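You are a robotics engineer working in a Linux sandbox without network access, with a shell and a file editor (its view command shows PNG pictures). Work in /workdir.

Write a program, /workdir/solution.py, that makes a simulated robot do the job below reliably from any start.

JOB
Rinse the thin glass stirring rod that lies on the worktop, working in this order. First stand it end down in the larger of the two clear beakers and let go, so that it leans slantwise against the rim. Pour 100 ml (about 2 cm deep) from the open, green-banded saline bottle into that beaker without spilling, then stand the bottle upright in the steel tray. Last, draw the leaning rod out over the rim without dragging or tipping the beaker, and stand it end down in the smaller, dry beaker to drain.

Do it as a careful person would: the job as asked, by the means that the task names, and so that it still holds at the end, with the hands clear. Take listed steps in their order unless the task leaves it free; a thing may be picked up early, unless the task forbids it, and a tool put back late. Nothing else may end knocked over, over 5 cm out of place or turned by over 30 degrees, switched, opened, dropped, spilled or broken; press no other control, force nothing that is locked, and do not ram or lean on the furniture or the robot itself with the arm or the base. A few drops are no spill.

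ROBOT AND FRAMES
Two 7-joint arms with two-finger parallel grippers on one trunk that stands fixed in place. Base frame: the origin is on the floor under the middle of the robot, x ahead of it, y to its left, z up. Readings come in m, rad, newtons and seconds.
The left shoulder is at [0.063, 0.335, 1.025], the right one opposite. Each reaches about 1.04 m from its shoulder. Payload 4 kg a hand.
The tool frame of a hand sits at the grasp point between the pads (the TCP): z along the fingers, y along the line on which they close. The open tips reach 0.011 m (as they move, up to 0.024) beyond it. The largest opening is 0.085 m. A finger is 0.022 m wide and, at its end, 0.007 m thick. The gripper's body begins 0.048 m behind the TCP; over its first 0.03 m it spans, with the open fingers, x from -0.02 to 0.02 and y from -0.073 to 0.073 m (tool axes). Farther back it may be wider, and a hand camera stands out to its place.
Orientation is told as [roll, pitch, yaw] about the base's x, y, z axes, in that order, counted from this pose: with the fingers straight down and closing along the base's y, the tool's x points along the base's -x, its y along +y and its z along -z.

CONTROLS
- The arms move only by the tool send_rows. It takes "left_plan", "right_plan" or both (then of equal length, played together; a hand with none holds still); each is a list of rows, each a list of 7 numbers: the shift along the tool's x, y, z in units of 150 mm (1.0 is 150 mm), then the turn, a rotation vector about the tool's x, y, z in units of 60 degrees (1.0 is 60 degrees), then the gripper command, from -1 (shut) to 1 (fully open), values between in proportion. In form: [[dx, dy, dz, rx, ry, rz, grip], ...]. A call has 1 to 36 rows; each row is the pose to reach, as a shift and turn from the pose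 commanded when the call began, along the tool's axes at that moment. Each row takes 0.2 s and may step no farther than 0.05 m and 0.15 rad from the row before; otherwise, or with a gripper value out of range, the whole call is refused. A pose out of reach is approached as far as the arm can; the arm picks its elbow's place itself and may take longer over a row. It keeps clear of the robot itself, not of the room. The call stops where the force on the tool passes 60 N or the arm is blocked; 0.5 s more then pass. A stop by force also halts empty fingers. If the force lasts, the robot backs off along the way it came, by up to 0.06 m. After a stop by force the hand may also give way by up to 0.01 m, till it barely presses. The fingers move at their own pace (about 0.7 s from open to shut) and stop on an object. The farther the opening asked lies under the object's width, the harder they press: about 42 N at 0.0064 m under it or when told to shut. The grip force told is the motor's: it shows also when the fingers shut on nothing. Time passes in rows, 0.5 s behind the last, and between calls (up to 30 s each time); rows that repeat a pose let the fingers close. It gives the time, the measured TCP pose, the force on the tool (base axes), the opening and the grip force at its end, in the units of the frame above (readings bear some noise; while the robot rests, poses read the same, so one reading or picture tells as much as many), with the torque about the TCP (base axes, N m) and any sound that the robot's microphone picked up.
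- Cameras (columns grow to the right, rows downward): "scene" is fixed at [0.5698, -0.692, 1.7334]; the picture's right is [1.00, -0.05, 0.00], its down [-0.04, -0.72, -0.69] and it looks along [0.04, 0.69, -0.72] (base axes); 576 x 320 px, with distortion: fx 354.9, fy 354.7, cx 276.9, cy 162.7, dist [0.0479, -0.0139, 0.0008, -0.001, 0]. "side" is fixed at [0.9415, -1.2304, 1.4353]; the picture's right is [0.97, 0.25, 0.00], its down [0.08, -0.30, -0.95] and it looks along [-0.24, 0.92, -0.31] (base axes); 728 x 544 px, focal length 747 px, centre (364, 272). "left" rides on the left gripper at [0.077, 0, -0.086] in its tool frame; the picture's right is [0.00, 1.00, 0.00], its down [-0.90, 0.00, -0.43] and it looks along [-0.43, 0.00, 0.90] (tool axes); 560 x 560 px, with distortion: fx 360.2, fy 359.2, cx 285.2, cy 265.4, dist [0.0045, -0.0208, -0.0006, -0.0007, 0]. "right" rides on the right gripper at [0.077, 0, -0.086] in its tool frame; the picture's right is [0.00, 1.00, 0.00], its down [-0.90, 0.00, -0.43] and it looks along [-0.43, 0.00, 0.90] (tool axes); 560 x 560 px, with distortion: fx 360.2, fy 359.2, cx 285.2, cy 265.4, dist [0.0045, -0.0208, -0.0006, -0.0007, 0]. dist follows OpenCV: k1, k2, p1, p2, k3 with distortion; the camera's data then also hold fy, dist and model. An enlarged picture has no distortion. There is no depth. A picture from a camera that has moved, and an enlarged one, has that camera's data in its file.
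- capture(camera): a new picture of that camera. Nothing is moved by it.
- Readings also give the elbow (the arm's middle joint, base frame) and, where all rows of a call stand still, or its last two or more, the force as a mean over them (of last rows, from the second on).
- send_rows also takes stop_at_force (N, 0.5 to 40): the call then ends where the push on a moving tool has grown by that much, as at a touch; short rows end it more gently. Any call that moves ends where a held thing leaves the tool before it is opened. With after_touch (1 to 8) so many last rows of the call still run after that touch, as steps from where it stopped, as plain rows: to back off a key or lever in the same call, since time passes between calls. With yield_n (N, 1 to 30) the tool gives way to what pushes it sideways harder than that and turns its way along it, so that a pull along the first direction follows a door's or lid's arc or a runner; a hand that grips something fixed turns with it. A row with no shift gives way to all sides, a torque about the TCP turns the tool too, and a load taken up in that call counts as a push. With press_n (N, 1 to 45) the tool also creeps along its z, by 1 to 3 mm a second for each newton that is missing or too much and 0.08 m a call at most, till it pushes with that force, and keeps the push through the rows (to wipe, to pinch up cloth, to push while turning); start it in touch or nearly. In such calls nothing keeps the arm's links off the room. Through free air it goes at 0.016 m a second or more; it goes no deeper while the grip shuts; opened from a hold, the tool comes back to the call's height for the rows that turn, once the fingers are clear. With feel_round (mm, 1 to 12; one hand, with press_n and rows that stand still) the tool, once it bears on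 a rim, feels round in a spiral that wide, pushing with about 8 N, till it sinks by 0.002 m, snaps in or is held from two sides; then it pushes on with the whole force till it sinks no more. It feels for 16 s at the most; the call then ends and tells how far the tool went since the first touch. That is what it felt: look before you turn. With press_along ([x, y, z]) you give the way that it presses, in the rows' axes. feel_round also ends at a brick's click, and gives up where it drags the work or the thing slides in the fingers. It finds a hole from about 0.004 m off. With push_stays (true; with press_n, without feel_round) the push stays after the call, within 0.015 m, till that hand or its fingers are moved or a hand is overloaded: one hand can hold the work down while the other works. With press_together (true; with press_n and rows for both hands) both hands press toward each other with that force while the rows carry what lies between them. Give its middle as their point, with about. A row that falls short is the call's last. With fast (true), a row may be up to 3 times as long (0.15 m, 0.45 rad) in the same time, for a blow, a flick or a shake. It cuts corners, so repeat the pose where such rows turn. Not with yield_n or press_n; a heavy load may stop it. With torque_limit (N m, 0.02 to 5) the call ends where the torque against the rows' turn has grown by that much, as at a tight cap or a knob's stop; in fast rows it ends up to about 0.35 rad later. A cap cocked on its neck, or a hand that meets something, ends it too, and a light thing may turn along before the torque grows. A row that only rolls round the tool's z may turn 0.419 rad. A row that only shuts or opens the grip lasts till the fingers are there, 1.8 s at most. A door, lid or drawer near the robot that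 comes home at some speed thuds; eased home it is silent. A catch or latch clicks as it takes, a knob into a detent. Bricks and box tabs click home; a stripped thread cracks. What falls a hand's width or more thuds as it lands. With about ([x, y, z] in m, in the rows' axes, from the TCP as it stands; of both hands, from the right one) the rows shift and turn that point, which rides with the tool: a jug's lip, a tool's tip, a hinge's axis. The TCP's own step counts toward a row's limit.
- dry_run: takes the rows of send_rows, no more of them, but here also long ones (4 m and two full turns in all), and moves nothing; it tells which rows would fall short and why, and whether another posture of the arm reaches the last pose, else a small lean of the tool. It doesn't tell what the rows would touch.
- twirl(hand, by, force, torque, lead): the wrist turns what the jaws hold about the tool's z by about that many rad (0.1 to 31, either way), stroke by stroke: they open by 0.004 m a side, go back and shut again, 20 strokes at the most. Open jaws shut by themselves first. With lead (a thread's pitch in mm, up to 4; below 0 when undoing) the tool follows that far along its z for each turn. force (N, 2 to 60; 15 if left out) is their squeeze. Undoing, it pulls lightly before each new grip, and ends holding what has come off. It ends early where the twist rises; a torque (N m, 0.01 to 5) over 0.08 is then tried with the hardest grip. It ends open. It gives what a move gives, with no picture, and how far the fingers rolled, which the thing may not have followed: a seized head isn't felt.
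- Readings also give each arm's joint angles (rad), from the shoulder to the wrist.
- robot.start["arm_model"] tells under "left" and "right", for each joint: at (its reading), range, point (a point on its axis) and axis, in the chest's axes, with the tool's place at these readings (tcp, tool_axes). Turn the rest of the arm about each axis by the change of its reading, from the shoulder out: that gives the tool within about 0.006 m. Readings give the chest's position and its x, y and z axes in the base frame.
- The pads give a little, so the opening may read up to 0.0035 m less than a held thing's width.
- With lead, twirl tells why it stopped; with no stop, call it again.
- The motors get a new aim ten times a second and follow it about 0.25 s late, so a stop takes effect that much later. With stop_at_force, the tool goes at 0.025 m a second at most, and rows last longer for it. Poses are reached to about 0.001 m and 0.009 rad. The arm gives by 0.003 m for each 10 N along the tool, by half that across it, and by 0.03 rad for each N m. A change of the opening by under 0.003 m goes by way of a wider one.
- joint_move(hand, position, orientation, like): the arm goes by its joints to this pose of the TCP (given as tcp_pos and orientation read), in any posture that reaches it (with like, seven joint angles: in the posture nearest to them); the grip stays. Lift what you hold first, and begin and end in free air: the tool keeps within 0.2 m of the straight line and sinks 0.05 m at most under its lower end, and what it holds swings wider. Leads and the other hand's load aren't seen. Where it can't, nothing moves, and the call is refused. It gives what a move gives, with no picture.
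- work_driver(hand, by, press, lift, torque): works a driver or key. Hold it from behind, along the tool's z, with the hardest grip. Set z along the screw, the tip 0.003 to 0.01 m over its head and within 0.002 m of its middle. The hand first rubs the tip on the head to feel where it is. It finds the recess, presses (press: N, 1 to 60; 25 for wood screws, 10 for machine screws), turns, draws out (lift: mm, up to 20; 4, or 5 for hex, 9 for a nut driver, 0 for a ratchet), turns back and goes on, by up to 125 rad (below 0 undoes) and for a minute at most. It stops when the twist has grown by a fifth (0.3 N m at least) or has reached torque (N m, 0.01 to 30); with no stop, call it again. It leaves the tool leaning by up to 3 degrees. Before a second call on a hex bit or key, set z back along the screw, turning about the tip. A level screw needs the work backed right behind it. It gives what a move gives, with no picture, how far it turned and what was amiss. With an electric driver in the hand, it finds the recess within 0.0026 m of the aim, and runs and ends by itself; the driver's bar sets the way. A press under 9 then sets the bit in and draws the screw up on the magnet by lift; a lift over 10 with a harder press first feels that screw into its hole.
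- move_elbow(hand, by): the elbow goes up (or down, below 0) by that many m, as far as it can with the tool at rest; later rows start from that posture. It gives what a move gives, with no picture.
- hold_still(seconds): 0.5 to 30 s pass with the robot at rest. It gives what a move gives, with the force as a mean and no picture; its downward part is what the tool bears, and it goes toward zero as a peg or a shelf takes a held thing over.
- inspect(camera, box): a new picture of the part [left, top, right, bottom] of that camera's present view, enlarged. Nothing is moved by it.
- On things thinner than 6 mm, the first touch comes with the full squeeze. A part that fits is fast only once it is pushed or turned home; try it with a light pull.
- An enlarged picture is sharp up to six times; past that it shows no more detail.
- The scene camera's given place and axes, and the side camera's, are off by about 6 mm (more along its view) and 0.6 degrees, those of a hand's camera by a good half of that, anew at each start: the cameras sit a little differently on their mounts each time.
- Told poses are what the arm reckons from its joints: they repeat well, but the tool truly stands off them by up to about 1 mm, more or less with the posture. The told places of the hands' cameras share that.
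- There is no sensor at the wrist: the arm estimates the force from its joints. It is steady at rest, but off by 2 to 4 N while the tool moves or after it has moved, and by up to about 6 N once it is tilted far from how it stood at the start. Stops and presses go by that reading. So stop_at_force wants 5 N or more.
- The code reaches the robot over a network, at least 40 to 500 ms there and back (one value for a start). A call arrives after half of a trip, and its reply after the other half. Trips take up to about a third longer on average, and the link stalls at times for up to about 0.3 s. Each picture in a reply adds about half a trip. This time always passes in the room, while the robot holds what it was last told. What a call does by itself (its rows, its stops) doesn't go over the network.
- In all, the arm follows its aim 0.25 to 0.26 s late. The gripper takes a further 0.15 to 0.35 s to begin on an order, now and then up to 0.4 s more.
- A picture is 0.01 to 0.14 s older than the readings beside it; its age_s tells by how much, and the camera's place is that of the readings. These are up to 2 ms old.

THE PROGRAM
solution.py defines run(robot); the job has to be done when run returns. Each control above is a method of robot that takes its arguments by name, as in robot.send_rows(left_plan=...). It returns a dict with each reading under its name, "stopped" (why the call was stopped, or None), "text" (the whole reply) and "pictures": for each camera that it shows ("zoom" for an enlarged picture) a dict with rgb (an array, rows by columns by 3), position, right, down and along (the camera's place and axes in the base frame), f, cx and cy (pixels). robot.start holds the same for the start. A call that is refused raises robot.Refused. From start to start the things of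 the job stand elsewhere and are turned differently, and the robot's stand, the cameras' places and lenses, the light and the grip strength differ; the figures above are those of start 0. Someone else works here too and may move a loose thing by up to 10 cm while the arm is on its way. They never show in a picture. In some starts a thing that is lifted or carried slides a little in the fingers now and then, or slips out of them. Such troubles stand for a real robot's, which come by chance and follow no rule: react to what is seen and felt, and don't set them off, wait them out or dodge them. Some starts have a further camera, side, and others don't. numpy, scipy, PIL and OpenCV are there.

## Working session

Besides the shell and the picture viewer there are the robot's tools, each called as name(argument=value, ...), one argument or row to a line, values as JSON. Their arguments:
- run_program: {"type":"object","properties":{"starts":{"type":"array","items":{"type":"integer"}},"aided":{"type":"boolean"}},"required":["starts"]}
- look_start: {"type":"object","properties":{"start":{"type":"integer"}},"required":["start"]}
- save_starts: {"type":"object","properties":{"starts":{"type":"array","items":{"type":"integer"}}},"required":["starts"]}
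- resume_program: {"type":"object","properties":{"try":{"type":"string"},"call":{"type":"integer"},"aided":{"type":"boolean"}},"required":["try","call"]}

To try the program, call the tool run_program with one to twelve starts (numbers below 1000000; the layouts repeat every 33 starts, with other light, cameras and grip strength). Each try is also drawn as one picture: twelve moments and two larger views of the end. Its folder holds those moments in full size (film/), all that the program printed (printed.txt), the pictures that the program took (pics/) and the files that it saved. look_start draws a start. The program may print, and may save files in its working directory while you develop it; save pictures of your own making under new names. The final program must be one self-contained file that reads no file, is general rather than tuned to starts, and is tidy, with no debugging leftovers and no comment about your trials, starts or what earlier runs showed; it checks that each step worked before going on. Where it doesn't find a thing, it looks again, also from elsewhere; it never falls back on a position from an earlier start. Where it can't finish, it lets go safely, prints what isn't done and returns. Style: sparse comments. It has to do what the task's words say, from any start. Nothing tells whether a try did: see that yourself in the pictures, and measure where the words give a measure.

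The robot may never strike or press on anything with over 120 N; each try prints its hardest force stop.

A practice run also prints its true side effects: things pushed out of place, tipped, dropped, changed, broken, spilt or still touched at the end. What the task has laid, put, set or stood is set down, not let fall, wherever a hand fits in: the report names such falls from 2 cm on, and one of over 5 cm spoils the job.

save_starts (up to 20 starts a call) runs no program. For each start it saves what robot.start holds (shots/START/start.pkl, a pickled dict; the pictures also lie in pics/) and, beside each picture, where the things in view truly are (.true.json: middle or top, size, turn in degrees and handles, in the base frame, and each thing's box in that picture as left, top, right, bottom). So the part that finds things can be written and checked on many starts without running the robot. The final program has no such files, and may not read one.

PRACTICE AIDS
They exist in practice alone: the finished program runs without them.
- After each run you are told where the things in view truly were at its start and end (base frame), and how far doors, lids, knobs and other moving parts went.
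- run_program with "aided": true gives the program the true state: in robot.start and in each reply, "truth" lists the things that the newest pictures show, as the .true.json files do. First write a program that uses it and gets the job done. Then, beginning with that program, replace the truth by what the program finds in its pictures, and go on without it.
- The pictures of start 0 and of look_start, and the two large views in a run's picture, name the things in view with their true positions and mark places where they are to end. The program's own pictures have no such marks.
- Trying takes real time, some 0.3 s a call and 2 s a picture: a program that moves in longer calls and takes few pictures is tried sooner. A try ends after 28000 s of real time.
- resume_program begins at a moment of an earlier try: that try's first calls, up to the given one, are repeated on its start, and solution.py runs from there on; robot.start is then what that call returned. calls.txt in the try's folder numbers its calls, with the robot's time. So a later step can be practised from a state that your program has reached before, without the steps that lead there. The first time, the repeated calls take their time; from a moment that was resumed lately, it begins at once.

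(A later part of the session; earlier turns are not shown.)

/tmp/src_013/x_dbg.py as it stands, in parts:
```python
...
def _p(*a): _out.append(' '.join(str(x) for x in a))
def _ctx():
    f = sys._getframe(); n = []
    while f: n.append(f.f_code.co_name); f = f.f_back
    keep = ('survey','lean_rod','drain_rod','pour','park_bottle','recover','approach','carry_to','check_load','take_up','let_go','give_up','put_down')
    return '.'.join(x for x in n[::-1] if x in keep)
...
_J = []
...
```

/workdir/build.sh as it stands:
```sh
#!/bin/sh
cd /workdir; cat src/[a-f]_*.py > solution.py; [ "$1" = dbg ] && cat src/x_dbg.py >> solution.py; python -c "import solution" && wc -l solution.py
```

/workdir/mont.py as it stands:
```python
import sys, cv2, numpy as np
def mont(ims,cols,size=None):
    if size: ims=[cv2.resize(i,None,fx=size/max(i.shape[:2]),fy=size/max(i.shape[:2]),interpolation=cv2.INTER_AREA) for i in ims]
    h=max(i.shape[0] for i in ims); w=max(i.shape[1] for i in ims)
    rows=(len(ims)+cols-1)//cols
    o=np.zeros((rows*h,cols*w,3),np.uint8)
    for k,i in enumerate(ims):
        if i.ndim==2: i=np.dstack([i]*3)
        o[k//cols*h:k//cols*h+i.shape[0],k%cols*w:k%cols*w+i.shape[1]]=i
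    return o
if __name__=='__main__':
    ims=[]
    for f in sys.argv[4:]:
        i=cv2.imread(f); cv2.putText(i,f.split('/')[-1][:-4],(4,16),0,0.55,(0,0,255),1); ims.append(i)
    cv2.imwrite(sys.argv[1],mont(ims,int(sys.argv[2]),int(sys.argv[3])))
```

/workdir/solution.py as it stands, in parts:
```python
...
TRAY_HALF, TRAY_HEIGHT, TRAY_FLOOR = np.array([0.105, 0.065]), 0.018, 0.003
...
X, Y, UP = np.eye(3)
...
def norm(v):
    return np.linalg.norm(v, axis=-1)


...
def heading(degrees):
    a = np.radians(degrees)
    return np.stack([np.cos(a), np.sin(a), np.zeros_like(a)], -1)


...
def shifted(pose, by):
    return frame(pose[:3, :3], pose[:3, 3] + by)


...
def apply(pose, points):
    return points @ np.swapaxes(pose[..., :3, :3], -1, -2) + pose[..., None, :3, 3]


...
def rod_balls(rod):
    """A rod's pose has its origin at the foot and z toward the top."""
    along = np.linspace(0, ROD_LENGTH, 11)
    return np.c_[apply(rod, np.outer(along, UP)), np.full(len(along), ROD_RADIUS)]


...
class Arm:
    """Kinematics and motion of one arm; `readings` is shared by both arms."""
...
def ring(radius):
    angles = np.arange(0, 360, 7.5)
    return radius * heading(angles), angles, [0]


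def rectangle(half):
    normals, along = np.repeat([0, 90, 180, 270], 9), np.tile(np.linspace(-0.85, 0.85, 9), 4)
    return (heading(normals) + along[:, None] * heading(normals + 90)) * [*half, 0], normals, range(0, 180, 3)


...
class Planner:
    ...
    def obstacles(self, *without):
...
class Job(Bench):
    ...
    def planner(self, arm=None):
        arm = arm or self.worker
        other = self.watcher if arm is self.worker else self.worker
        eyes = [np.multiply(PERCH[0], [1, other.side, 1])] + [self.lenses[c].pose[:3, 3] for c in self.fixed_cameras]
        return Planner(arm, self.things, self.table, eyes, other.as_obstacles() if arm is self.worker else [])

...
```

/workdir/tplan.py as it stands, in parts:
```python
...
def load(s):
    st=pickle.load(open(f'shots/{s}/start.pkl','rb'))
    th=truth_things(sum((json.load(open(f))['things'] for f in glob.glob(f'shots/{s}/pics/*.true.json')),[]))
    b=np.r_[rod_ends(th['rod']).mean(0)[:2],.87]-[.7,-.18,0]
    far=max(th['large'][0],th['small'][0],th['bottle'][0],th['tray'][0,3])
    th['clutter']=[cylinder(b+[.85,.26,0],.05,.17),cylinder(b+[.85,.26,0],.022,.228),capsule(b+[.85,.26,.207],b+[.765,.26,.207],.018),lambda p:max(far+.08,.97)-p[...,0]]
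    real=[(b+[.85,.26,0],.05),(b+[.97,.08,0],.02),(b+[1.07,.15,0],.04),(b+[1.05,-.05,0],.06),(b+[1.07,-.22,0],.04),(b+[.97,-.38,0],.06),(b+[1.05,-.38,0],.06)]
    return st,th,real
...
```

```bash
cd /workdir && ./build.sh dbg && sed -n '/def spot_rod/,/def volume/p' src/e_bench.py && grep -n "weights\[" src/*.py && python - <<'E'
import pickle,numpy as np,glob,json
for s in range(33):
    T={t['name']:t for t in sum((json.load(open(f))['things'] for f in glob.glob(f'/workdir/shots/{s}/pics/*.true.json')),[])}
    print(s,T['waste beaker']['centre'][:2],T['waste beaker']['yaw'],end=' | ')
E
```

```text
1523 solution.py
    def spot_rod(self, views, places):
        """Find the rod in one of the places (worktop or a beaker's name); gives that place."""
        fits = []
        for place in places:
            if place in BEAKERS:
                rod, scores = fit_rod(views, leaning_candidates(self.things[place], BEAKERS[place]))
            else:
                sightings = sight(views, OUTLINES["rod"], np.r_[AREA_MIDDLE, self.table], AREA_REACH, 0.004)
                rod, scores = fit_rod(views, *lying_candidates(max(sightings, key=lambda s: s.score)))
                ends = rod_ends(rod)
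                if ends[:, 2].max() < self.table + 0.01:
                    rod = rod_between(*np.c_[ends[:, :2], [self.table + ROD_RADIUS] * 2])
            fits.append(((scores - 0.1).clip(0), place, rod))
        scores, place, rod = max(fits, key=lambda fit: fit[0].sum())
        if scores.sum() < 0.22:
            return None
        weight = scores.sum() - scores.max()  # one view alone gives no depth
        if (place not in BEAKERS or weight >= self.weights["rod"]
                or norm(rod_ends(rod) - rod_ends(self.things["rod"])).max() > 0.008):
            self.things["rod"], self.weights["rod"] = rod, weight
        return place

    def volume(self, views):
src/e_bench.py:112:        place, yaw, self.weights[name] = consensus(sightings)
src/e_bench.py:126:            if norm(place - old) > leeway or weight > self.weights[name]:
src/e_bench.py:171:        if (place not in BEAKERS or weight >= self.weights["rod"]
src/e_bench.py:173:            self.things["rod"], self.weights["rod"] = rod, weight
src/f_job.py:98:        self.load, self.held, self.weights[name] = name, np.linalg.inv(grasp) @ pose, 0
src/x_dbg.py:53:    _wrap(Bench, 'record', lambda r, s, n, *a: 'MOVED %s %s w %.2f' % (n, place_of(s.things[n]), s.weights[n]))
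0 [0.769, 0.0] -178.0 | 1 [0.663, 0.051] 155.0 | 2 [0.735, 0.123] -68.0 | 3 [0.851, -0.028] 106.0 | 4 [0.814, -0.013] -159.0 | 5 [0.603, 0.018] -1.0 | 6 [0.696, 0.07] 86.0 | 7 [0.714, -0.064] -176.0 | 8 [0.651, 0.059] -3.0 | 9 [0.614, 0.031] 21.0 | 10 [0.613, -0.053] 24.0 | 11 [0.686, 0.008] 127.0 | 12 [0.686, 0.112] -56.0 | 13 [0.786, 0.06] -10.0 | 14 [0.64, 0.011] 76.0 | 15 [0.637, 0.141] -175.0 | 16 [0.627, 0.005] -67.0 | 17 [0.815, -0.01] 11.0 | 18 [0.763, -0.02] 114.0 | 19 [0.748, 0.044] 164.0 | 20 [0.825, 0.028] -117.0 | 21 [0.763, -0.001] 32.0 | 22 [0.625, 0.018] 83.0 | 23 [0.741, 0.001] 7.0 | 24 [0.769, -0.118] -174.0 | 25 [0.745, 0.036] -129.0 | 26 [0.588, 0.117] 15.0 | 27 [0.674, -0.005] 139.0 | 28 [0.594, -0.041] 94.0 | 29 [0.746, -0.085] 174.0 | 30 [0.728, -0.042] -133.0 | 31 [0.772, -0.08] 180.0 | 32 [0.743, -0.021] -137.0 | 
```

```bash
cd /workdir && cat > src/x_fault.py <<'E'


# practice harness: exercises the recovery code
_LAY = [(0.769,0.0),(0.663,0.051),(0.735,0.123),(0.851,-0.028),(0.814,-0.013),(0.603,0.018),(0.696,0.07),(0.714,-0.064),(0.651,0.059),(0.614,0.031),(0.613,-0.053),(0.686,0.008),(0.686,0.112),(0.786,0.06),(0.64,0.011),(0.637,0.141),(0.627,0.005),(0.815,-0.01),(0.763,-0.02),(0.748,0.044),(0.825,0.028),(0.763,-0.001),(0.625,0.018),(0.741,0.001),(0.769,-0.118),(0.745,0.036),(0.588,0.117),(0.674,-0.005),(0.594,-0.041),(0.746,-0.085),(0.728,-0.042),(0.772,-0.08),(0.743,-0.021)]
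_FAULTS = [('drop', 'lean_rod.take_up', 0.9), ('drop', 'lean_rod.carry_to', 0.4), ('drop', 'lean_rod', 0.3), ('drop', 'drain_rod.take_up', 0.35),
           ('drop', 'drain_rod.take_up', 0.95), ('drop', 'drain_rod.carry_to', 0.6), ('shift', 'lean_rod', 'rod', 1), ('shift', 'lean_rod', 'large', 1),
           ('shift', 'pour', 'bottle', 1), ('shift', 'pour', 'large', 1), ('shift', 'park_bottle', 'tray', 1), ('shift', 'drain_rod', 'small', 1),
           ('shift', 'lean_rod', 'rod', 2), ('shift', 'pour', 'bottle', 2), ('drop', 'pour.take_up', 0.9), ('drop', 'pour.carry_to', 0.3), ('drop', 'park_bottle.carry_to', 0.95)]
_run2 = run
def run(robot):
    c = [t for t in robot.start['truth'] if t['name'] == 'waste beaker'][0]['centre'][:2]
    lay = int(np.argmin(norm(np.array(_LAY) - c))); F = _FAULTS[lay % len(_FAULTS)]; S = {'done': False, 'hold': 0}
    print('HARNESS', F); rng = np.random.default_rng(int(abs(robot.start['pictures']['scene']['position'][0]) * 1e5))
    call = Arm.call
    def call2(self, control, **k):
        key = self.name + '_plan'
        if F[0] == 'drop' and not S['done'] and key in k and _ctx() == F[1] and _J[0].load and norm(np.array(k[key][-1][:3])) > .1:
            S['done'] = True; rows = k[key]; n = max(1, int(len(rows) * F[2]))
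            wide = rows[n - 1][:6] + [min(1, rows[0][6] + (.35 if _J[0].load == 'rod' else .6))]
            k[key] = (rows[:n] + [wide] * 3 + [rows[n - 1]] * 2 + rows[n:])[:36]; _p('HARNESS DROP')
        return call(self, control, **k)
    Arm.call = call2
    def misplace(job):
        S['done'] = True; n = F[2]; S['hold'] = F[3]; pl = job.planner()
        for _ in range(300):
            o = rng.uniform(.04, .1) * heading(rng.uniform(0, 360)); t = job.things[n]
            p = rod_balls(t)[:, :3] if n == 'rod' else apply(t, rectangle(TRAY_HALF)[0]) if n == 'tray' else t + ring(.045)[0]
            if min(f(p + o + .004 * UP).min() for f in pl.obstacles(n, 'table', job.load, 'rod')) > .015: break
        _p('HARNESS SHIFT', n, o)
        for m in [n] + (['rod'] if job.rod_place == n and job.load != 'rod' else []):
            job.things[m] = shifted(job.things[m], o) if job.things[m].ndim == 2 else job.things[m] + o
    def before(name):
        f = getattr(Job, name)
        def g(self, what, *a):
            if F[0] == 'shift' and not S['done'] and _ctx().startswith(F[1]) and what == F[2]: misplace(self)
            return f(self, what, *a)
        setattr(Job, name, g)
    before('approach'); before('carry_to')
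    cs = Job.check_scene
    def cs2(self, needed):
        if S['hold']: S['hold'] -= 1; return
        return cs(self, needed)
    Job.check_scene = cs2
    _run2(robot)
E
cat > build.sh <<'E'
#!/bin/sh
cd /workdir; cat src/[a-f]_*.py > solution.py; [ -n "$1" ] && cat src/x_dbg.py >> solution.py; [ "$1" = fault ] && cat src/x_fault.py >> solution.py; python -c "import solution" && wc -l solution.py
E
./build.sh fault
```

```text
1567 solution.py
```

run_program(
  starts=[99,100,101,102,103,104,105,106,107,108,109,110],
  aided=true,
)

```text
start 99: the program ran to its end; ended at 359 s after 176 calls; force stops 0; side effects: none; picture: runs/014_start99/film.png
truly, at the start (base frame, m): glass stirring rod middle [0.7, -0.18, 0.873], turned 180.0 degrees; waste beaker middle [0.769, 0.0, 0.927], turned -178.0 degrees; saline bottle middle [0.888, -0.064, 0.941], turned -154.0 degrees; spare steel tray top [0.9, -0.222, 0.873], turned -90.0 degrees; lab beaker middle [0.962, 0.148, 0.917], turned 2.0 degrees
truly, at the end (base frame, m): glass stirring rod middle [0.952, 0.126, 0.959], turned -110.0 degrees; waste beaker middle [0.769, -0.001, 0.927], turned -177.0 degrees; saline bottle middle [0.905, -0.221, 0.945], turned 156.0 degrees; spare steel tray top [0.9, -0.222, 0.873], turned -90.0 degrees; lab beaker middle [0.962, 0.148, 0.917], turned 2.0 degrees; water dispenser pump middle [0.837, 0.26, 1.075], slid to -0.0 (shut 0.0, open 0.024); water dispenser bottle middle [0.85, 0.26, 0.958], turned 180.0 degrees; measuring cylinder middle [1.07, 0.15, 0.995], turned 180.0 degrees; bottle cap middle [0.97, 0.08, 0.878], turned 180.0 degrees; funnel middle [1.05, -0.05, 0.932], turned 180.0 degrees; spare steel tray middle [0.9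, -0.222, 0.879], turned -90.0 degrees
truly, parts that move: water dispenser pump slides from 0 (shut) to 24 (open) mm: -0 at the start, -0 to -0 on the way, -0 at the end; right checking bench door turns from 0 (shut) to 108 (open) degrees: 0 at the start, 0 to 0 on the way, 0 at the end
HARNESS ('drop', 'lean_rod.take_up', 0.9)
Could not lean the rod in the large beaker: the rod is not in the hand
In the beaker: 55 ml
In the beaker: 93 ml
In the beaker: 97 ml
Done

start 100: the program ran to its end; ended at 482 s after 226 calls; force stops 0; side effects: stir rod was dropped, not set down; picture: runs/014_start100/film.png
truly, at the start (base frame, m): glass stirring rod middle [0.65, -0.13, 0.873], turned 180.0 degrees; waste beaker middle [0.663, 0.051, 0.927], turned 155.0 degrees; saline bottle middle [0.73, 0.182, 0.941], turned 17.0 degrees; spare steel tray top [0.85, -0.172, 0.873], turned -90.0 degrees; lab beaker middle [0.822, 0.17, 0.917], turned 180.0 degrees
truly, at the end (base frame, m): glass stirring rod middle [0.833, 0.148, 0.959], turned 57.0 degrees; waste beaker middle [0.663, 0.051, 0.927], turned 155.0 degrees; saline bottle middle [0.85, -0.169, 0.945], turned 24.0 degrees; spare steel tray top [0.85, -0.172, 0.873], turned -90.0 degrees; lab beaker middle [0.822, 0.17, 0.917], turned 180.0 degrees; water dispenser pump middle [0.787, 0.31, 1.075], slid to -0.0 (shut 0.0, open 0.024); water dispenser bottle middle [0.8, 0.31, 0.958], turned 180.0 degrees; bottle cap middle [0.92, 0.13, 0.878], turned 180.0 degrees; measuring cylinder middle [1.02, 0.2, 0.995], turned 180.0 degrees; funnel middle [1.0, 0.0, 0.932], turned 180.0 degrees; spare steel tray middle [0.85, -0.172, 0.879], turned -90.0 degrees
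truly, parts that move: water dispenser pump slides from 0 (shut) to 24 (open) mm: -0 at the start, -0 to -0 on the way, -0 at the end; right checking bench door turns from 0 (shut) to 108 (open) degrees: 0 at the start, 0 to 0 on the way, 0 at the end
HARNESS ('drop', 'lean_rod.carry_to', 0.4)
Could not lean the rod in the large beaker: the rod is not in the hand
Could not lean the rod in the large beaker: the right arm stopped: stopped in row 12 (right hand): the held thing left the tool; the commanded pose is now the measured one
Could not pour the saline: the right arm stopped: stopped in row 8 (right hand): the held thing left the tool; the commanded pose is now the measured one
In the beaker: 55 ml
In the beaker: 93 ml
In the beaker: 102 ml
Done

start 101: the program ran to its end; ended at 343 s after 156 calls; force stops 0; side effects: none; picture: runs/014_start101/film.png
truly, at the start (base frame, m): glass stirring rod middle [0.7, -0.13, 0.873], turned 180.0 degrees; waste beaker middle [0.735, 0.123, 0.927], turned -68.0 degrees; saline bottle middle [0.666, 0.248, 0.941], turned 153.0 degrees; spare steel tray top [0.837, -0.318, 0.873], turned 98.0 degrees; lab beaker middle [0.856, 0.19, 0.917], turned -13.0 degrees
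truly, at the end (base frame, m): glass stirring rod middle [0.852, 0.165, 0.959], turned -44.0 degrees; waste beaker middle [0.735, 0.123, 0.927], turned -67.0 degrees; saline bottle middle [0.838, -0.32, 0.945], turned 158.0 degrees; spare steel tray top [0.837, -0.318, 0.873], turned 98.0 degrees; lab beaker middle [0.856, 0.19, 0.917], turned -13.0 degrees; water dispenser pump middle [0.837, 0.31, 1.075], slid to -0.0 (shut 0.0, open 0.024); water dispenser bottle middle [0.85, 0.31, 0.958], turned 180.0 degrees; bottle cap middle [0.97, 0.13, 0.878], turned 180.0 degrees; measuring cylinder middle [1.07, 0.2, 0.995], turned 180.0 degrees; funnel middle [1.05, 0.0, 0.932], turned 180.0 degrees; rubber stamp middle [1.07, -0.17, 0.909], turned 180.0 degrees
truly, parts that move: water dispenser pump slides from 0 (shut) to 24 (open) mm: -0 at the start, -0 to -0 on the way, -0 at the end; right checking bench door turns from 0 (shut) to 108 (open) degrees: 0 at the start, 0 to 0 on the way, 0 at the end; dial turns from 0 (shut) to 355 (open) degrees: 0 at the start, 0 to 0 on the way, 0 at the end
HARNESS ('drop', 'lean_rod', 0.3)
In the beaker: 45 ml
In the beaker: 93 ml
In the beaker: 111 ml
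Done

start 102: the program ran to its end; ended at 360 s after 174 calls; force stops 0; side effects: none; picture: runs/014_start102/film.png
truly, at the start (base frame, m): glass stirring rod middle [0.65, -0.18, 0.873], turned 180.0 degrees; waste beaker middle [0.851, -0.028, 0.927], turned 106.0 degrees; saline bottle middle [0.691, 0.153, 0.941], turned -169.0 degrees; spare steel tray top [0.79, -0.189, 0.873], turned -7.0 degrees; lab beaker middle [0.927, 0.159, 0.917], turned 2.0 degrees
truly, at the end (base frame, m): glass stirring rod middle [0.932, 0.134, 0.959], turned 38.0 degrees; waste beaker middle [0.85, -0.028, 0.927], turned 106.0 degrees; saline bottle middle [0.789, -0.186, 0.945], turned -169.0 degrees; spare steel tray top [0.79, -0.189, 0.873], turned -7.0 degrees; lab beaker middle [0.927, 0.159, 0.917], turned 2.0 degrees; water dispenser pump middle [0.787, 0.26, 1.075], slid to -0.0 (shut 0.0, open 0.024); measuring cylinder middle [1.02, 0.15, 0.995], turned 180.0 degrees; water dispenser bottle middle [0.8, 0.26, 0.958], turned 180.0 degrees; bottle cap middle [0.92, 0.08, 0.878], turned 180.0 degrees; funnel middle [1.0, -0.05, 0.932], turned 180.0 degrees; spare steel tray middle [0.79, -0.189, 0.879], turned -7.0 degrees; rubber stamp middle [1.02, -0.22, 0.909], turned 180.0 degrees
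truly, parts that move: water dispenser pump slides from 0 (shut) to 24 (open) mm: -0 at the start, -0 to -0 on the way, -0 at the end; right checking bench door turns from 0 (shut) to 108 (open) degrees: 0 at the start, 0 to 0 on the way, 0 at the end
HARNESS ('drop', 'drain_rod.take_up', 0.35)
In the beaker: 54 ml
In the beaker: 90 ml
In the beaker: 100 ml
Could not stand the rod in the small beaker: the rod is not in the hand
Done

start 103: the program ran to its end; ended at 355 s after 173 calls; force stops 0; side effects: none; picture: runs/014_start103/film.png
truly, at the start (base frame, m): glass stirring rod middle [0.65, -0.18, 0.873], turned 180.0 degrees; waste beaker middle [0.814, -0.013, 0.927], turned -159.0 degrees; saline bottle middle [0.727, 0.111, 0.941], turned -77.0 degrees; spare steel tray top [0.791, -0.36, 0.873], turned -96.0 degrees; lab beaker middle [0.852, 0.159, 0.917], turned 177.0 degrees
truly, at the end (base frame, m): glass stirring rod middle [0.846, 0.134, 0.959], turned 12.0 degrees; waste beaker middle [0.814, -0.013, 0.927], turned -159.0 degrees; saline bottle middle [0.787, -0.354, 0.945], turned -76.0 degrees; spare steel tray top [0.791, -0.36, 0.873], turned -96.0 degrees; lab beaker middle [0.852, 0.159, 0.917], turned 177.0 degrees; water dispenser pump middle [0.787, 0.26, 1.075], slid to -0.0 (shut 0.0, open 0.024); water dispenser bottle middle [0.8, 0.26, 0.958], turned 180.0 degrees; measuring cylinder middle [1.02, 0.15, 0.995], turned 180.0 degrees; bottle cap middle [0.92, 0.08, 0.878], turned 180.0 degrees; funnel middle [1.0, -0.05, 0.932], turned 180.0 degrees
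truly, parts that move: water dispenser pump slides from 0 (shut) to 24 (open) mm: -0 at the start, -0 to -0 on the way, -0 at the end; right checking bench door turns from 0 (shut) to 108 (open) degrees: 0 at the start, 0 to 0 on the way, 0 at the end; dial turns from 0 (shut) to 355 (open) degrees: 0 at the start, 0 to 0 on the way, 0 at the end
HARNESS ('drop', 'drain_rod.take_up', 0.95)
In the beaker: 67 ml
In the beaker: 86 ml
In the beaker: 107 ml
Could not stand the rod in the small beaker: the rod is not in the hand
Done

start 104: the program ran to its end; ended at 358 s after 169 calls; force stops 0; side effects: none; picture: runs/014_start104/film.png
truly, at the start (base frame, m): glass stirring rod middle [0.65, -0.18, 0.873], turned 180.0 degrees; waste beaker middle [0.603, 0.018, 0.927], turned -1.0 degrees; saline bottle middle [0.617, 0.313, 0.941], turned 36.0 degrees; spare steel tray top [0.753, -0.296, 0.873], turned -86.0 degrees; lab beaker middle [0.836, 0.106, 0.917], turned -16.0 degrees
truly, at the end (base frame, m): glass stirring rod middle [0.844, 0.081, 0.959], turned -23.0 degrees; waste beaker middle [0.603, 0.018, 0.927], turned -2.0 degrees; saline bottle middle [0.754, -0.292, 0.945], turned 39.0 degrees; spare steel tray top [0.753, -0.296, 0.873], turned -86.0 degrees; lab beaker middle [0.836, 0.106, 0.917], turned -16.0 degrees; water dispenser pump middle [0.787, 0.26, 1.075], slid to -0.0 (shut 0.0, open 0.024); water dispenser bottle middle [0.8, 0.26, 0.958], turned 180.0 degrees; bottle cap middle [0.92, 0.08, 0.878], turned 180.0 degrees; measuring cylinder middle [1.02, 0.15, 0.995], turned 180.0 degrees; funnel middle [1.0, -0.05, 0.932], turned 180.0 degrees
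truly, parts that move: water dispenser pump slides from 0 (shut) to 24 (open) mm: -0 at the start, -0 to -0 on the way, -0 at the end; right checking bench door turns from 0 (shut) to 108 (open) degrees: 0 at the start, 0 to 0 on the way, 0 at the end; dial turns from 0 (shut) to 355 (open) degrees: 0 at the start, 0 to 0 on the way, 0 at the end
HARNESS ('drop', 'drain_rod.carry_to', 0.6)
In the beaker: 55 ml
In the beaker: 94 ml
Could not stand the rod in the small beaker: the rod is not in the hand
Done

start 105: the program ran to its end; ended at 442 s after 208 calls; force stops 0; side effects: none; picture: runs/014_start105/film.png
truly, at the start (base frame, m): glass stirring rod middle [0.65, -0.13, 0.873], turned 180.0 degrees; waste beaker middle [0.696, 0.07, 0.927], turned 86.0 degrees; saline bottle middle [0.556, 0.148, 0.941], turned -16.0 degrees; spare steel tray top [0.735, -0.221, 0.873], turned -90.0 degrees; lab beaker middle [0.839, 0.167, 0.917], turned -19.0 degrees
truly, at the end (base frame, m): glass stirring rod middle [0.854, 0.146, 0.96], turned 24.0 degrees; waste beaker middle [0.696, 0.07, 0.927], turned 86.0 degrees; saline bottle middle [0.736, -0.221, 0.945], turned 39.0 degrees; spare steel tray top [0.735, -0.221, 0.873], turned -90.0 degrees; lab beaker middle [0.839, 0.167, 0.917], turned -19.0 degrees; water dispenser pump middle [0.787, 0.31, 1.075], slid to -0.0 (shut 0.0, open 0.024); water dispenser bottle middle [0.8, 0.31, 0.958], turned 180.0 degrees; measuring cylinder middle [1.02, 0.2, 0.995], turned 180.0 degrees; bottle cap middle [0.92, 0.13, 0.878], turned 180.0 degrees; funnel middle [1.0, 0.0, 0.932], turned 180.0 degrees
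truly, parts that move: water dispenser pump slides from 0 (shut) to 24 (open) mm: -0 at the start, -0 to -0 on the way, -0 at the end; right checking bench door turns from 0 (shut) to 108 (open) degrees: 0 at the start, 0 to 0 on the way, 0 at the end; dial turns from 0 (shut) to 355 (open) degrees: 0 at the start, 0 to 0 on the way, 0 at the end
HARNESS ('shift', 'lean_rod', 'rod', 1)
Could not lean the rod in the large beaker: there is no clear way to the rod
Could not lean the rod in the large beaker: there is no clear way to the rod
Could not lean the rod in the large beaker: there is no clear way to the rod
Could not lean the rod in the large beaker: there is no clear way to the rod
In the beaker: 55 ml
In the beaker: 95 ml
Done

start 106: the program ran to its end; ended at 283 s after 148 calls; force stops 0; side effects: none; picture: runs/014_start106/film.png
truly, at the start (base frame, m): glass stirring rod middle [0.65, -0.18, 0.873], turned 180.0 degrees; waste beaker middle [0.714, -0.064, 0.927], turned -176.0 degrees; saline bottle middle [0.602, 0.094, 0.941], turned 11.0 degrees; spare steel tray top [0.85, -0.222, 0.873], turned -90.0 degrees; lab beaker middle [0.818, 0.088, 0.917], turned 153.0 degrees
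truly, at the end (base frame, m): glass stirring rod middle [0.812, 0.064, 0.96], turned -35.0 degrees; waste beaker middle [0.714, -0.064, 0.927], turned -176.0 degrees; saline bottle middle [0.851, -0.221, 0.945], turned 22.0 degrees; spare steel tray top [0.85, -0.222, 0.873], turned -90.0 degrees; lab beaker middle [0.818, 0.088, 0.917], turned 153.0 degrees; water dispenser pump middle [0.787, 0.26, 1.075], slid to -0.0 (shut 0.0, open 0.024); water dispenser bottle middle [0.8, 0.26, 0.958], turned 180.0 degrees; bottle cap middle [0.92, 0.08, 0.878], turned 180.0 degrees; measuring cylinder middle [1.02, 0.15, 0.995], turned 180.0 degrees; funnel middle [1.0, -0.05, 0.932], turned 180.0 degrees; spare steel tray middle [0.85, -0.222, 0.879], turned -90.0 degrees
truly, parts that move: water dispenser pump slides from 0 (shut) to 24 (open) mm: -0 at the start, -0 to -0 on the way, -0 at the end; right checking bench door turns from 0 (shut) to 108 (open) degrees: 0 at the start, 0 to 0 on the way, 0 at the end
HARNESS ('shift', 'lean_rod', 'large', 1)
In the beaker: 43 ml
In the beaker: 98 ml
Done

start 107: the program ran to its end; ended at 339 s after 152 calls; force stops 0; side effects: none; picture: runs/014_start107/film.png
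truly, at the start (base frame, m): glass stirring rod middle [0.65, -0.13, 0.873], turned 180.0 degrees; waste beaker middle [0.651, 0.059, 0.927], turned -3.0 degrees; saline bottle middle [0.623, 0.16, 0.941], turned -130.0 degrees; spare steel tray top [0.85, -0.172, 0.873], turned -90.0 degrees; lab beaker middle [0.819, 0.083, 0.917], turned 102.0 degrees
truly, at the end (base frame, m): glass stirring rod middle [0.83, 0.061, 0.959], turned -13.0 degrees; waste beaker middle [0.651, 0.059, 0.927], turned -3.0 degrees; saline bottle middle [0.85, -0.174, 0.945], turned -91.0 degrees; spare steel tray top [0.85, -0.172, 0.873], turned -90.0 degrees; lab beaker middle [0.819, 0.083, 0.917], turned 102.0 degrees; water dispenser pump middle [0.787, 0.31, 1.075], slid to -0.0 (shut 0.0, open 0.024); bottle cap middle [0.92, 0.13, 0.878], turned 180.0 degrees; water dispenser bottle middle [0.8, 0.31, 0.958], turned 180.0 degrees; measuring cylinder middle [1.02, 0.2, 0.995], turned 180.0 degrees; funnel middle [1.0, 0.0, 0.932], turned 180.0 degrees; spare steel tray middle [0.85, -0.172, 0.879], turned -90.0 degrees; rubber stamp middle [1.02, -0.17, 0.909], turned 180.0 degrees
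truly, parts that move: water dispenser pump slides from 0 (shut) to 24 (open) mm: -0 at the start, -0 to -0 on the way, -0 at the end; right checking bench door turns from 0 (shut) to 108 (open) degrees: 0 at the start, 0 to 0 on the way, 0 at the end
HARNESS ('shift', 'pour', 'bottle', 1)
In the beaker: 48 ml
In the beaker: 97 ml
Done

start 108: the program ran to its end; ended at 305 s after 158 calls; force stops 0; side effects: none; picture: runs/014_start108/film.png
truly, at the start (base frame, m): glass stirring rod middle [0.7, -0.23, 0.873], turned 180.0 degrees; waste beaker middle [0.614, 0.031, 0.927], turned 21.0 degrees; saline bottle middle [0.76, 0.059, 0.941], turned -49.0 degrees; spare steel tray top [0.855, -0.307, 0.873], turned 89.0 degrees; lab beaker middle [0.872, 0.083, 0.917], turned 13.0 degrees
truly, at the end (base frame, m): glass stirring rod middle [0.885, 0.062, 0.96], turned -51.0 degrees; waste beaker middle [0.614, 0.031, 0.927], turned 22.0 degrees; saline bottle middle [0.853, -0.304, 0.945], turned -79.0 degrees; spare steel tray top [0.855, -0.307, 0.873], turned 89.0 degrees; lab beaker middle [0.872, 0.083, 0.917], turned 13.0 degrees; water dispenser pump middle [0.837, 0.21, 1.075], slid to -0.0 (shut 0.0, open 0.024); water dispenser bottle middle [0.85, 0.21, 0.958], turned 180.0 degrees; bottle cap middle [0.97, 0.03, 0.878], turned 180.0 degrees; measuring cylinder middle [1.07, 0.1, 0.995], turned 180.0 degrees; funnel middle [1.05, -0.1, 0.932], turned 180.0 degrees
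truly, parts that move: water dispenser pump slides from 0 (shut) to 24 (open) mm: -0 at the start, -0 to -0 on the way, -0 at the end; right checking bench door turns from 0 (shut) to 108 (open) degrees: 0 at the start, 0 to 0 on the way, 0 at the end; dial turns from 0 (shut) to 355 (open) degrees: 0 at the start, 0 to 0 on the way, 0 at the end
HARNESS ('shift', 'pour', 'large', 1)
In the beaker: 57 ml
In the beaker: 85 ml
In the beaker: 100 ml
Done

start 109: the program ran to its end; ended at 387 s after 182 calls; force stops 0; side effects: none; picture: runs/014_start109/film.png
truly, at the start (base frame, m): glass stirring rod middle [0.65, -0.23, 0.873], turned 180.0 degrees; waste beaker middle [0.613, -0.053, 0.927], turned 24.0 degrees; saline bottle middle [0.642, 0.216, 0.941], turned 18.0 degrees; spare steel tray top [0.78, -0.148, 0.873], turned -90.0 degrees; lab beaker middle [0.702, 0.062, 0.917], turned -75.0 degrees
truly, at the end (base frame, m): glass stirring rod middle [0.709, 0.037, 0.959], turned 13.0 degrees; waste beaker middle [0.613, -0.053, 0.927], turned 24.0 degrees; saline bottle middle [0.787, -0.145, 0.945], turned 23.0 degrees; spare steel tray top [0.78, -0.148, 0.873], turned -90.0 degrees; lab beaker middle [0.702, 0.062, 0.917], turned -75.0 degrees; water dispenser pump middle [0.787, 0.21, 1.075], slid to -0.0 (shut 0.0, open 0.024); water dispenser bottle middle [0.8, 0.21, 0.958], turned 180.0 degrees; spare steel tray middle [0.78, -0.148, 0.879], turned -90.0 degrees; bottle cap middle [0.92, 0.03, 0.878], turned 180.0 degrees; measuring cylinder middle [1.02, 0.1, 0.995], turned 180.0 degrees
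truly, parts that move: water dispenser pump slides from 0 (shut) to 24 (open) mm: -0 at the start, -0 to -0 on the way, -0 at the end; right checking bench door turns from 0 (shut) to 108 (open) degrees: 0 at the start, 0 to 0 on the way, 0 at the end
HARNESS ('shift', 'park_bottle', 'tray', 1)
Could not lean the rod in the large beaker: the right arm stopped: stopped in row 9 (right hand): the held thing left the tool; the commanded pose is now the measured one
In the beaker: 60 ml
In the beaker: 91 ml
In the beaker: 99 ml
Done

start 110: the program ran to its end; ended at 376 s after 160 calls; force stops 0; side effects: none; picture: runs/014_start110/film.png
truly, at the start (base frame, m): glass stirring rod middle [0.7, -0.18, 0.873], turned 180.0 degrees; waste beaker middle [0.686, 0.008, 0.927], turned 127.0 degrees; saline bottle middle [0.717, 0.327, 0.941], turned 41.0 degrees; spare steel tray top [0.878, -0.195, 0.873], turned 179.0 degrees; lab beaker middle [0.87, 0.107, 0.917], turned -82.0 degrees
truly, at the end (base frame, m): glass stirring rod middle [0.886, 0.086, 0.959], turned -10.0 degrees; waste beaker middle [0.686, 0.008, 0.927], turned 127.0 degrees; saline bottle middle [0.883, -0.197, 0.945], turned 5.0 degrees; spare steel tray top [0.878, -0.195, 0.873], turned 179.0 degrees; lab beaker middle [0.87, 0.107, 0.917], turned -82.0 degrees; water dispenser pump middle [0.837, 0.26, 1.075], slid to -0.0 (shut 0.0, open 0.024); water dispenser bottle middle [0.85, 0.26, 0.958], turned 180.0 degrees; bottle cap middle [0.97, 0.08, 0.878], turned 180.0 degrees; measuring cylinder middle [1.07, 0.15, 0.995], turned 180.0 degrees; funnel middle [1.05, -0.05, 0.932], turned 180.0 degrees; spare steel tray middle [0.878, -0.195, 0.879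], turned 179.0 degrees
truly, parts that move: water dispenser pump slides from 0 (shut) to 24 (open) mm: -0 at the start, -0 to -0 on the way, -0 at the end; right checking bench door turns from 0 (shut) to 108 (open) degrees: 0 at the start, 0 to 0 on the way, 0 at the end
HARNESS ('shift', 'drain_rod', 'small', 1)
In the beaker: 71 ml
In the beaker: 89 ml
In the beaker: 95 ml
Done
```

```bash
cd /workdir && python ev.py '014_*' | cut -c1-700; echo; sed -n '/survey {/,/take_up/p' runs/014_start105/trace.txt | grep -v " pic \|sight " | cut -c1-200 | head -60
```

```text
014_start100 #35 ['thud'] | !!lean the rod in the large beaker: the rod is not in the hand | #58 stopped in row 12 (right hand): the held thing left the tool; the comm | !!lean the rod in the large beaker: the right arm stopped: stopped in row 12 (right hand): the held thing left the tool; the commanded pose is now the measured one | #112 stopped in row 8 (right hand): the held thing left the tool; the comma | !!pour the saline: the right arm stopped: stopped in row 8 (right hand): the held thing left the tool; the commanded pose is now the measured one | 55 ml | 93 ml | 102 ml | Done
014_start101 #43 SLIDE rod [-5. -4.  7.] | 45 ml | 93 ml | 111 ml | #137 SLIDE rod [18.  4. 16.] | Done
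014_start102 54 ml | 90 ml | 100 ml | !!stand the rod in the small beaker: the rod is not in the hand | Done
014_start103 67 ml | 86 ml | 107 ml | #136 SHIFT rod [  9. -10.  -1.] tilt 147 | !!stand the rod in the small beaker: the rod is not in the hand | Done
014_start104 55 ml | 94 ml | #129 ['thud'] | !!stand the rod in the small beaker: the rod is not in the hand | Done
014_start105 !!lean the rod in the large beaker: there is no clear way to the rod | !!lean the rod in the large beaker: there is no clear way to the rod | !!lean the rod in the large beaker: there is no clear way to the rod | !!lean the rod in the large beaker: there is no clear way to the rod | 55 ml | 95 ml | Done
014_start106 43 ml | 98 ml | Done
014_start107 48 ml | 97 ml | Done
014_start108 57 ml | 85 ml | 100 ml | Done
014_start109 #35 stopped in row 9 (right hand): the held thing left the tool; the comma | !!lean the rod in the large beaker: the right arm stopped: stopped in row 9 (right hand): the held thing left the tool; the commanded pose is now the measured one | 60 ml | 91 ml | 99 ml | Done
014_start110 71 ml | #91 SLIDE bottle [-4.  0.  1.] | 89 ml | 95 ml | Done
014_start99 !!lean the rod in the large beaker: the rod is not in the hand | 55 ml | 93 ml | 97 ml | Done

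      survey {'large': array([0.697, 0.071, 0.869]), 'small': array([0.842, 0.166, 0.869]), 'bottle': array([0.556, 0.148, 0.869]), 'tray': array([ 0.735, -0.221,  0.869]), 'rod': array([ 0.649, -0.23
      lean_costs [0.  0.  0.  0.1 0.2 0.4 0.5 0.9 1.1 1.9 1.9 0.1] 2.4s
HARNESS SHIFT rod [-0.088  0.047  0.   ]
      fetch_rod right 4.8 z [ 0.  0. -1.] 1.8s
18 t81 joint_move right lean_rod.approach [0.5249, -0.1707, 1.1788] w 0.0851 F [0.0, 0.2, -0.1]  
19 t82 send_rows right lean_rod.approach [0.5255, -0.1706, 1.1793] w 0.0236 F [0.1, 0.5, 1.4]  
20 t85 send_rows right lean_rod.approach [0.5604, -0.1577, 0.9432] w 0.0236 F [0.1, -0.5, 1.1]  
      fit_rod [0.449 0.482 0.316] mid [ 0.65  -0.131  0.871] dir [ 0.007  1.    -0.015] 0.3s
24 t91 send_rows right lean_rod.approach [0.5242, -0.171, 1.1794] w 0.0236 F [-0.2, 0.5, 0.2]  
      fetch_rod right 5.9 z [ 0. -0. -1.] 0.8s
25 t93 joint_move right lean_rod.approach [0.5071, -0.1264, 1.1791] w 0.0236 F [0.9, -1.0, 1.5]  
26 t94 send_rows right lean_rod.approach [0.5072, -0.1266, 1.1791] w 0.0236 F [1.3, -0.9, 1.1]  
      fit_rod [0.681 0.452 0.34 ] mid [ 0.65  -0.13   0.872] dir [ 0.009  1.    -0.013] 0.4s
30 t101 send_rows right lean_rod.approach [0.6517, -0.0587, 0.9441] w 0.0236 F [0.7, 0.0, 1.3]  
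      fit_rod [0.448 0.147 0.181] mid [ 0.65  -0.068  0.872] dir [ 0.013  1.    -0.002] 0.4s
34 t108 send_rows right lean_rod.approach [0.506, -0.1275, 1.179] w 0.0236 F [-0.5, -0.1, 1.3]  
      fetch_rod right None 0.0s
      fetch_rod left None 0.0s
PRINT Could not lean the rod in the large beaker: there is no clear way to the rod
35 t110 hold_still right recover [0.5061, -0.1274, 1.1787] w 0.0236 F [0.2, -0.4, 1.0]  
36 t112 send_rows right recover [0.5062, -0.1274, 1.1788] w 0.0616 F [1.2, -0.5, 0.8]  
      fit_rod [0.676 0.327 0.276] mid [ 0.649 -0.132  0.873] dir [ 0.013  1.    -0.009] 0.2s
      fit_rod [ 0.004 -0.03   0.009] mid [0.717 0.076 0.958] dir [ 0.489 -0.178  0.854] 0.3s
      fit_rod [ 0.012  0.166 -0.015] mid [0.866 0.164 0.956] dir [0.537 0.07  0.841] 0.4s
      lean_costs [0.  0.  0.  0.1 0.2 0.4 0.5 0.9 1.1 1.9 1.9 0.1] 1.7s
      fetch_rod right 5.9 z [ 0. -0. -1.] 0.8s
40 t120 send_rows right lean_rod.approach [0.507, -0.1268, 1.1788] w 0.0236 F [-0.4, -0.8, 1.6]  
      fit_rod [0.679 0.45  0.354] mid [ 0.649 -0.129  0.872] dir [ 0.007  1.    -0.011] 0.4s
44 t127 send_rows right lean_rod.approach [0.6506, -0.0594, 0.944] w 0.0236 F [0.1, -0.6, 0.5]  
      fit_rod [0.428 0.147 0.176] mid [ 0.649 -0.072  0.872] dir [ 0.002  1.    -0.004] 0.4s
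48 t134 send_rows right lean_rod.approach [0.5063, -0.1269, 1.1789] w 0.0236 F [0.1, 0.1, 0.4]  
      fetch_rod right None 0.0s
      fetch_rod left None 0.0s
PRINT Could not lean the rod in the large beaker: there is no clear way to the rod
49 t136 hold_still right recover [0.5064, -0.1268, 1.1786] w 0.0236 F [0.7, -0.5, 0.2]  
50 t138 send_rows right recover [0.5064, -0.1268, 1.1786] w 0.0616 F [0.9, -0.2, 0.5]  
      fit_rod [0.675 0.341 0.299] mid [ 0.65  -0.131  0.872] dir [ 0.004  1.    -0.006] 0.3s
      fit_rod [0.016 0.009 0.012] mid [0.717 0.076 0.958] dir [ 0.489 -0.178  0.854] 0.4s
      fit_rod [ 0.007  0.183 -0.004] mid [0.866 0.163 0.956] dir [ 0.547 -0.008  0.837] 0.4s
      lean_costs [0.  0.  0.  0.1 0.2 0.4 0.5 0.9 1.1 1.9 1.9 0.1] 1.9s
      fetch_rod right 5.9 z [ 0. -0. -1.] 1.1s
54 t148 send_rows right lean_rod.approach [0.507, -0.1256, 1.1796] w 0.0236 F [0.3, -0.8, 0.7]  
      fit_rod [0.668 0.453 0.34 ] mid [ 0.649 -0.13   0.872] dir [ 0.007  1.    -0.013] 0.4s
58 t155 send_rows right lean_rod.approach [0.6516, -0.0594, 0.9442] w 0.0236 F [0.2, 0.0, 0.4]  
      fit_rod [0.444 0.143 0.185] mid [ 0.65  -0.069  0.872] dir [ 0.009  1.    -0.002] 0.4s
62 t162 send_rows right lean_rod.approach [0.5048, -0.1252, 1.1786] w 0.0236 F [0.1, -0.2, 1.1]  
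      fetch_rod right None 0.0s
      fetch_rod left None 0.0s
PRINT Could not lean the rod in the large beaker: there is no clear way to the rod
63 t164 hold_still right recover [0.5051, -0.1254, 1.1785] w 0.0236 F [0.2, -0.2, 1.3]  
64 t166 send_rows right recover [0.5051, -0.1254, 1.1786] w 0.0616 F [-0.4, -0.4, 1.2]  
      fit_rod [0.68  0.357 0.274] mid [ 0.649 -0.131  0.872] dir [ 0.004  1.    -0.004] 0.4s
      fit_rod [ 0.018 -0.004 -0.013] mid [0.717 0.076 0.958] dir [ 0.489 -0.178  0.854] 0.5s
      fit_rod [ 0.004  0.19  -0.019] mid [0.868 0.165 0.958] dir [0.493 0.178 0.851] 0.5s
      lean_costs [0.  0.  0.  0.1 0.2 0.4 0.5 0.9 1.1 1.9 1.9 0.1] 2.3s
      fetch_rod right 5.9 z [ 0. -0. -1.] 1.0s
68 t177 send_rows right lean_rod.approach [0.5064, -0.1259, 1.1788] w 0.0236 F [-0.4, -0.8, 0.9]  
      fit_rod [0.667 0.459 0.34 ] mid [ 0.649 -0.131  0.872] dir [ 0.006  1.    -0.013] 0.3s
72 t183 send_rows right lean_rod.approach [0.6504, -0.0587, 0.9443] w 0.0236 F [0.7, 0.7, 1.5]  
      fit_rod [0.41  0.167 0.183] mid [ 0.65  -0.08   0.872] dir [-0.002  1.     0.011] 0.4s
```

```bash
cd /workdir && for s in 100 109; do echo == $s; grep -v " pic \|sight " runs/014_start$s/trace.txt | grep -B3 -A9 "F .*left the tool" | cut -c1-190; done
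```

```text
== 100
54 t146 send_rows right lean_rod.take_up [0.6162, -0.093, 0.9454] w 0.0059 F [0.4, -0.5, -0.7]  
   TRUTH glass stirring rod [ 0.644 -0.162  0.924] yaw -156.0 tilt 90 [0.92, 0.927] in tool [-0.074  0.     0.021]
      carry 2.5 30 z [ 0.594  0.644 -0.482] 1.1s
58 t153 send_rows right lean_rod.carry_to [0.6222, -0.0839, 1.183] w 0.0 F [2.5, 1.2, -1.2] stopped in row 12 (right hand): the held thing left the tool; the commanded pose is now the measur
   TRUTH glass stirring rod [ 0.626 -0.091  0.873] yaw -22.0 tilt 90 [0.869, 0.877] in tool [-0.179 -0.023  0.252]
PRINT Could not lean the rod in the large beaker: the right arm stopped: stopped in row 12 (right hand): the held thing left the tool; the commanded pose is now the measured one
59 t154 hold_still right recover [0.6225, -0.0856, 1.1828] w 0.0 F [2.8, 0.1, -0.8]  
60 t156 send_rows right recover [0.6225, -0.0856, 1.1828] w 0.0367 F [2.8, 0.3, -0.9]  
      fit_rod [0.409 0.258 0.495] mid [ 0.627 -0.091  0.872] dir [0.373 0.928 0.007] 0.4s
      fit_rod [-0.004  0.105  0.028] mid [0.675 0.034 0.958] dir [ 0.49  -0.169  0.855] 0.4s
      fit_rod [0.005 0.148 0.028] mid [0.847 0.17  0.957] dir [ 0.492 -0.18   0.852] 0.4s
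      lean_costs [0.  0.  0.3 1.9 2.6 0.4 0.8 1.3 0.8 0.4 0.6 0.1] 2.3s
      fetch_rod right 8.0 z [ 0.  0. -1.] 8.2s
--
      fit_held_bottle mid [-0.     0.001  0.003] diff [ 0.002 -0.001 -0.001  0.     0.009  0.   ] 0.3s
      fit_rod [0.    0.542 0.396] mid [0.68  0.05  0.957] dir [0.539 0.013 0.842] 0.5s
      carry 5.8 (-75, 0) z [ 0.947  0.162 -0.277] 0.6s
112 t271 send_rows right pour.carry_to [0.6434, 0.1631, 1.0776] w 0.0484 F [2.9, 2.2, 2.0] stopped in row 8 (right hand): the held thing left the tool; the commanded pose is now the measured
   TRUTH saline bottle [0.727 0.177 0.941] yaw 12.0 tilt 0 [0.87, 1.013] in tool [-0.125 -0.014  0.1  ]
PRINT Could not pour the saline: the right arm stopped: stopped in row 8 (right hand): the held thing left the tool; the commanded pose is now the measured one
113 t273 hold_still right recover [0.6442, 0.1625, 1.074] w 0.0484 F [3.9, 0.8, -0.2]  
114 t275 send_rows right recover [0.6441, 0.1625, 1.074] w 0.0851 F [4.0, 0.8, -0.3]  
115 t277 send_rows right recover [0.5848, 0.1637, 1.1791] w 0.0851 F [4.8, 1.7, -1.2]  
      record MOVED bottle [0.728 0.175 0.87 ] w 1.37 0.0s
      fit_rod [0.488 0.27  0.44 ] mid [0.681 0.052 0.959] dir [0.533 0.007 0.846] 0.3s
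      fetch_bottle right 11.4 z [ 0.975 -0.172 -0.139] 5.7s
      fetch_bottle left 8.8 z [ 0.824 -0.476 -0.309] 5.3s
== 109
31 t98 send_rows right lean_rod.take_up [0.6509, -0.3004, 0.9459] w 0.0061 F [0.1, -0.9, -1.5]  
   TRUTH glass stirring rod [ 0.651 -0.23   0.923] yaw 179.0 tilt 90 [0.919, 0.926] in tool [-0.07   0.001  0.023]
      carry 2.4 330 z [ 0.751 -0.433 -0.499] 0.9s
35 t104 send_rows right lean_rod.carry_to [0.6518, -0.3002, 1.1281] w 0.0 F [-0.5, -0.1, 0.0] stopped in row 9 (right hand): the held thing left the tool; the commanded pose is now the measu
   TRUTH glass stirring rod [ 0.65  -0.251  0.873] yaw 32.0 tilt 90 [0.869, 0.877] in tool [-0.142  0.018  0.217]
PRINT Could not lean the rod in the large beaker: the right arm stopped: stopped in row 9 (right hand): the held thing left the tool; the commanded pose is now the measured one
36 t106 hold_still right recover [0.6521, -0.3009, 1.1258] w 0.0 F [0.9, -1.9, -0.9]  
37 t108 send_rows right recover [0.6521, -0.301, 1.1259] w 0.0367 F [1.3, -2.1, -0.9]  
38 t110 send_rows right recover [0.6301, -0.2831, 1.1811] w 0.0367 F [0.5, -0.1, -1.3]  
      fit_rod [0.631 0.224 0.287] mid [ 0.653 -0.25   0.872] dir [-0.524  0.852  0.011] 0.2s
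      fit_rod [-0.004 -0.007  0.004] mid [ 0.636 -0.044  0.96 ] dir [ 0.489 -0.178  0.854] 0.3s
      fit_rod [-0.001 -0.02  -0.012] mid [0.728 0.065 0.959] dir [ 0.495 -0.18   0.85 ] 0.3s
      lean_costs [0.  0.  0.  0.3 0.4 0.3 0.3 1.2 0.8 0.3 0.2 0. ] 1.6s
```

```bash
cd /workdir && grep -n " pic \|sight rod\|fit_rod" runs/014_start105/trace.txt | sed -n 12,32p | cut -c1-200; cat show.py; python show.py 014_start105 '[13,14,15,16,17,18]' 3 480 || python show.py runs/014_start105 '[13,14,15,16,17,18]' 3 480
```

```text
30:      sight rod 0.03 [0.62] (array([ 0.641, -0.11 ,  0.874]), 89.5) 0.1s
33:      sight rod 0.52 [0.88 0.6  0.74 0.58 0.7  0.83 0.93] (array([ 0.649, -0.132,  0.869]), 89.5) 2.8s
34:      fit_rod [0.625 0.35  0.498 0.368 0.498 0.553 0.69 ] mid [ 0.65  -0.132  0.873] dir [ 0.007  1.    -0.006] 0.9s
42:21 pic 10 right 360 lean_rod.approach
43:22 pic 11 left 1099 lean_rod.approach
44:23 pic 12 scene 962 lean_rod.approach
53:      sight rod 0.52 [0.67 0.78 0.55] (array([ 0.65 , -0.13 ,  0.869]), 90.0) 0.8s
54:      fit_rod [0.449 0.482 0.316] mid [ 0.65  -0.131  0.871] dir [ 0.007  1.    -0.015] 0.3s
59:27 pic 13 right 360 lean_rod.approach
60:28 pic 14 left 1158 lean_rod.approach
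61:29 pic 15 scene 1062 lean_rod.approach
70:      sight rod 0.52 [0.94 0.74 0.58] (array([ 0.649, -0.131,  0.869]), 90.0) 1.2s
71:      fit_rod [0.681 0.452 0.34 ] mid [ 0.65  -0.13   0.872] dir [ 0.009  1.    -0.013] 0.4s
73:31 pic 16 right 360 lean_rod.approach
74:32 pic 17 left 1151 lean_rod.approach
75:33 pic 18 scene 1054 lean_rod.approach
84:      sight rod 0.52 [0.63 0.27 0.32] (array([ 0.65 , -0.077,  0.869]), 90.0) 1.1s
85:      fit_rod [0.448 0.147 0.181] mid [ 0.65  -0.068  0.872] dir [ 0.013  1.    -0.002] 0.4s
92:37 pic 19 right 360 recover
93:38 pic 20 left 360 recover
94:39 pic 21 scene 644 recover
import sys,pickle,cv2,re
from mont import mont
log=pickle.load(open(sys.argv[1]+'/log.pkl','rb')); ims=[]
for k in eval(sys.argv[2]):
    tag,cam,c=log[k][:3]
    i=c['rgb'][:,:,::-1].copy(); cv2.putText(i,f'{k} {cam} {tag}',(4,20),0,.6,(0,0,255),2); ims.append(i)
cv2.imwrite('v/'+(sys.argv[5] if len(sys.argv)>5 else 'a')+'.png',mont(ims,int(sys.argv[3]),int(sys.argv[4])))Traceback (most recent call last):
  File "/workdir/show.py", line 3, in <module>
    log=pickle.load(open(sys.argv[1]+'/log.pkl','rb')); ims=[]
                    ~~~~^^^^^^^^^^^^^^^^^^^^^^^^^^^^^
FileNotFoundError: [Errno 2] No such file or directory: '014_start105/log.pkl'
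```

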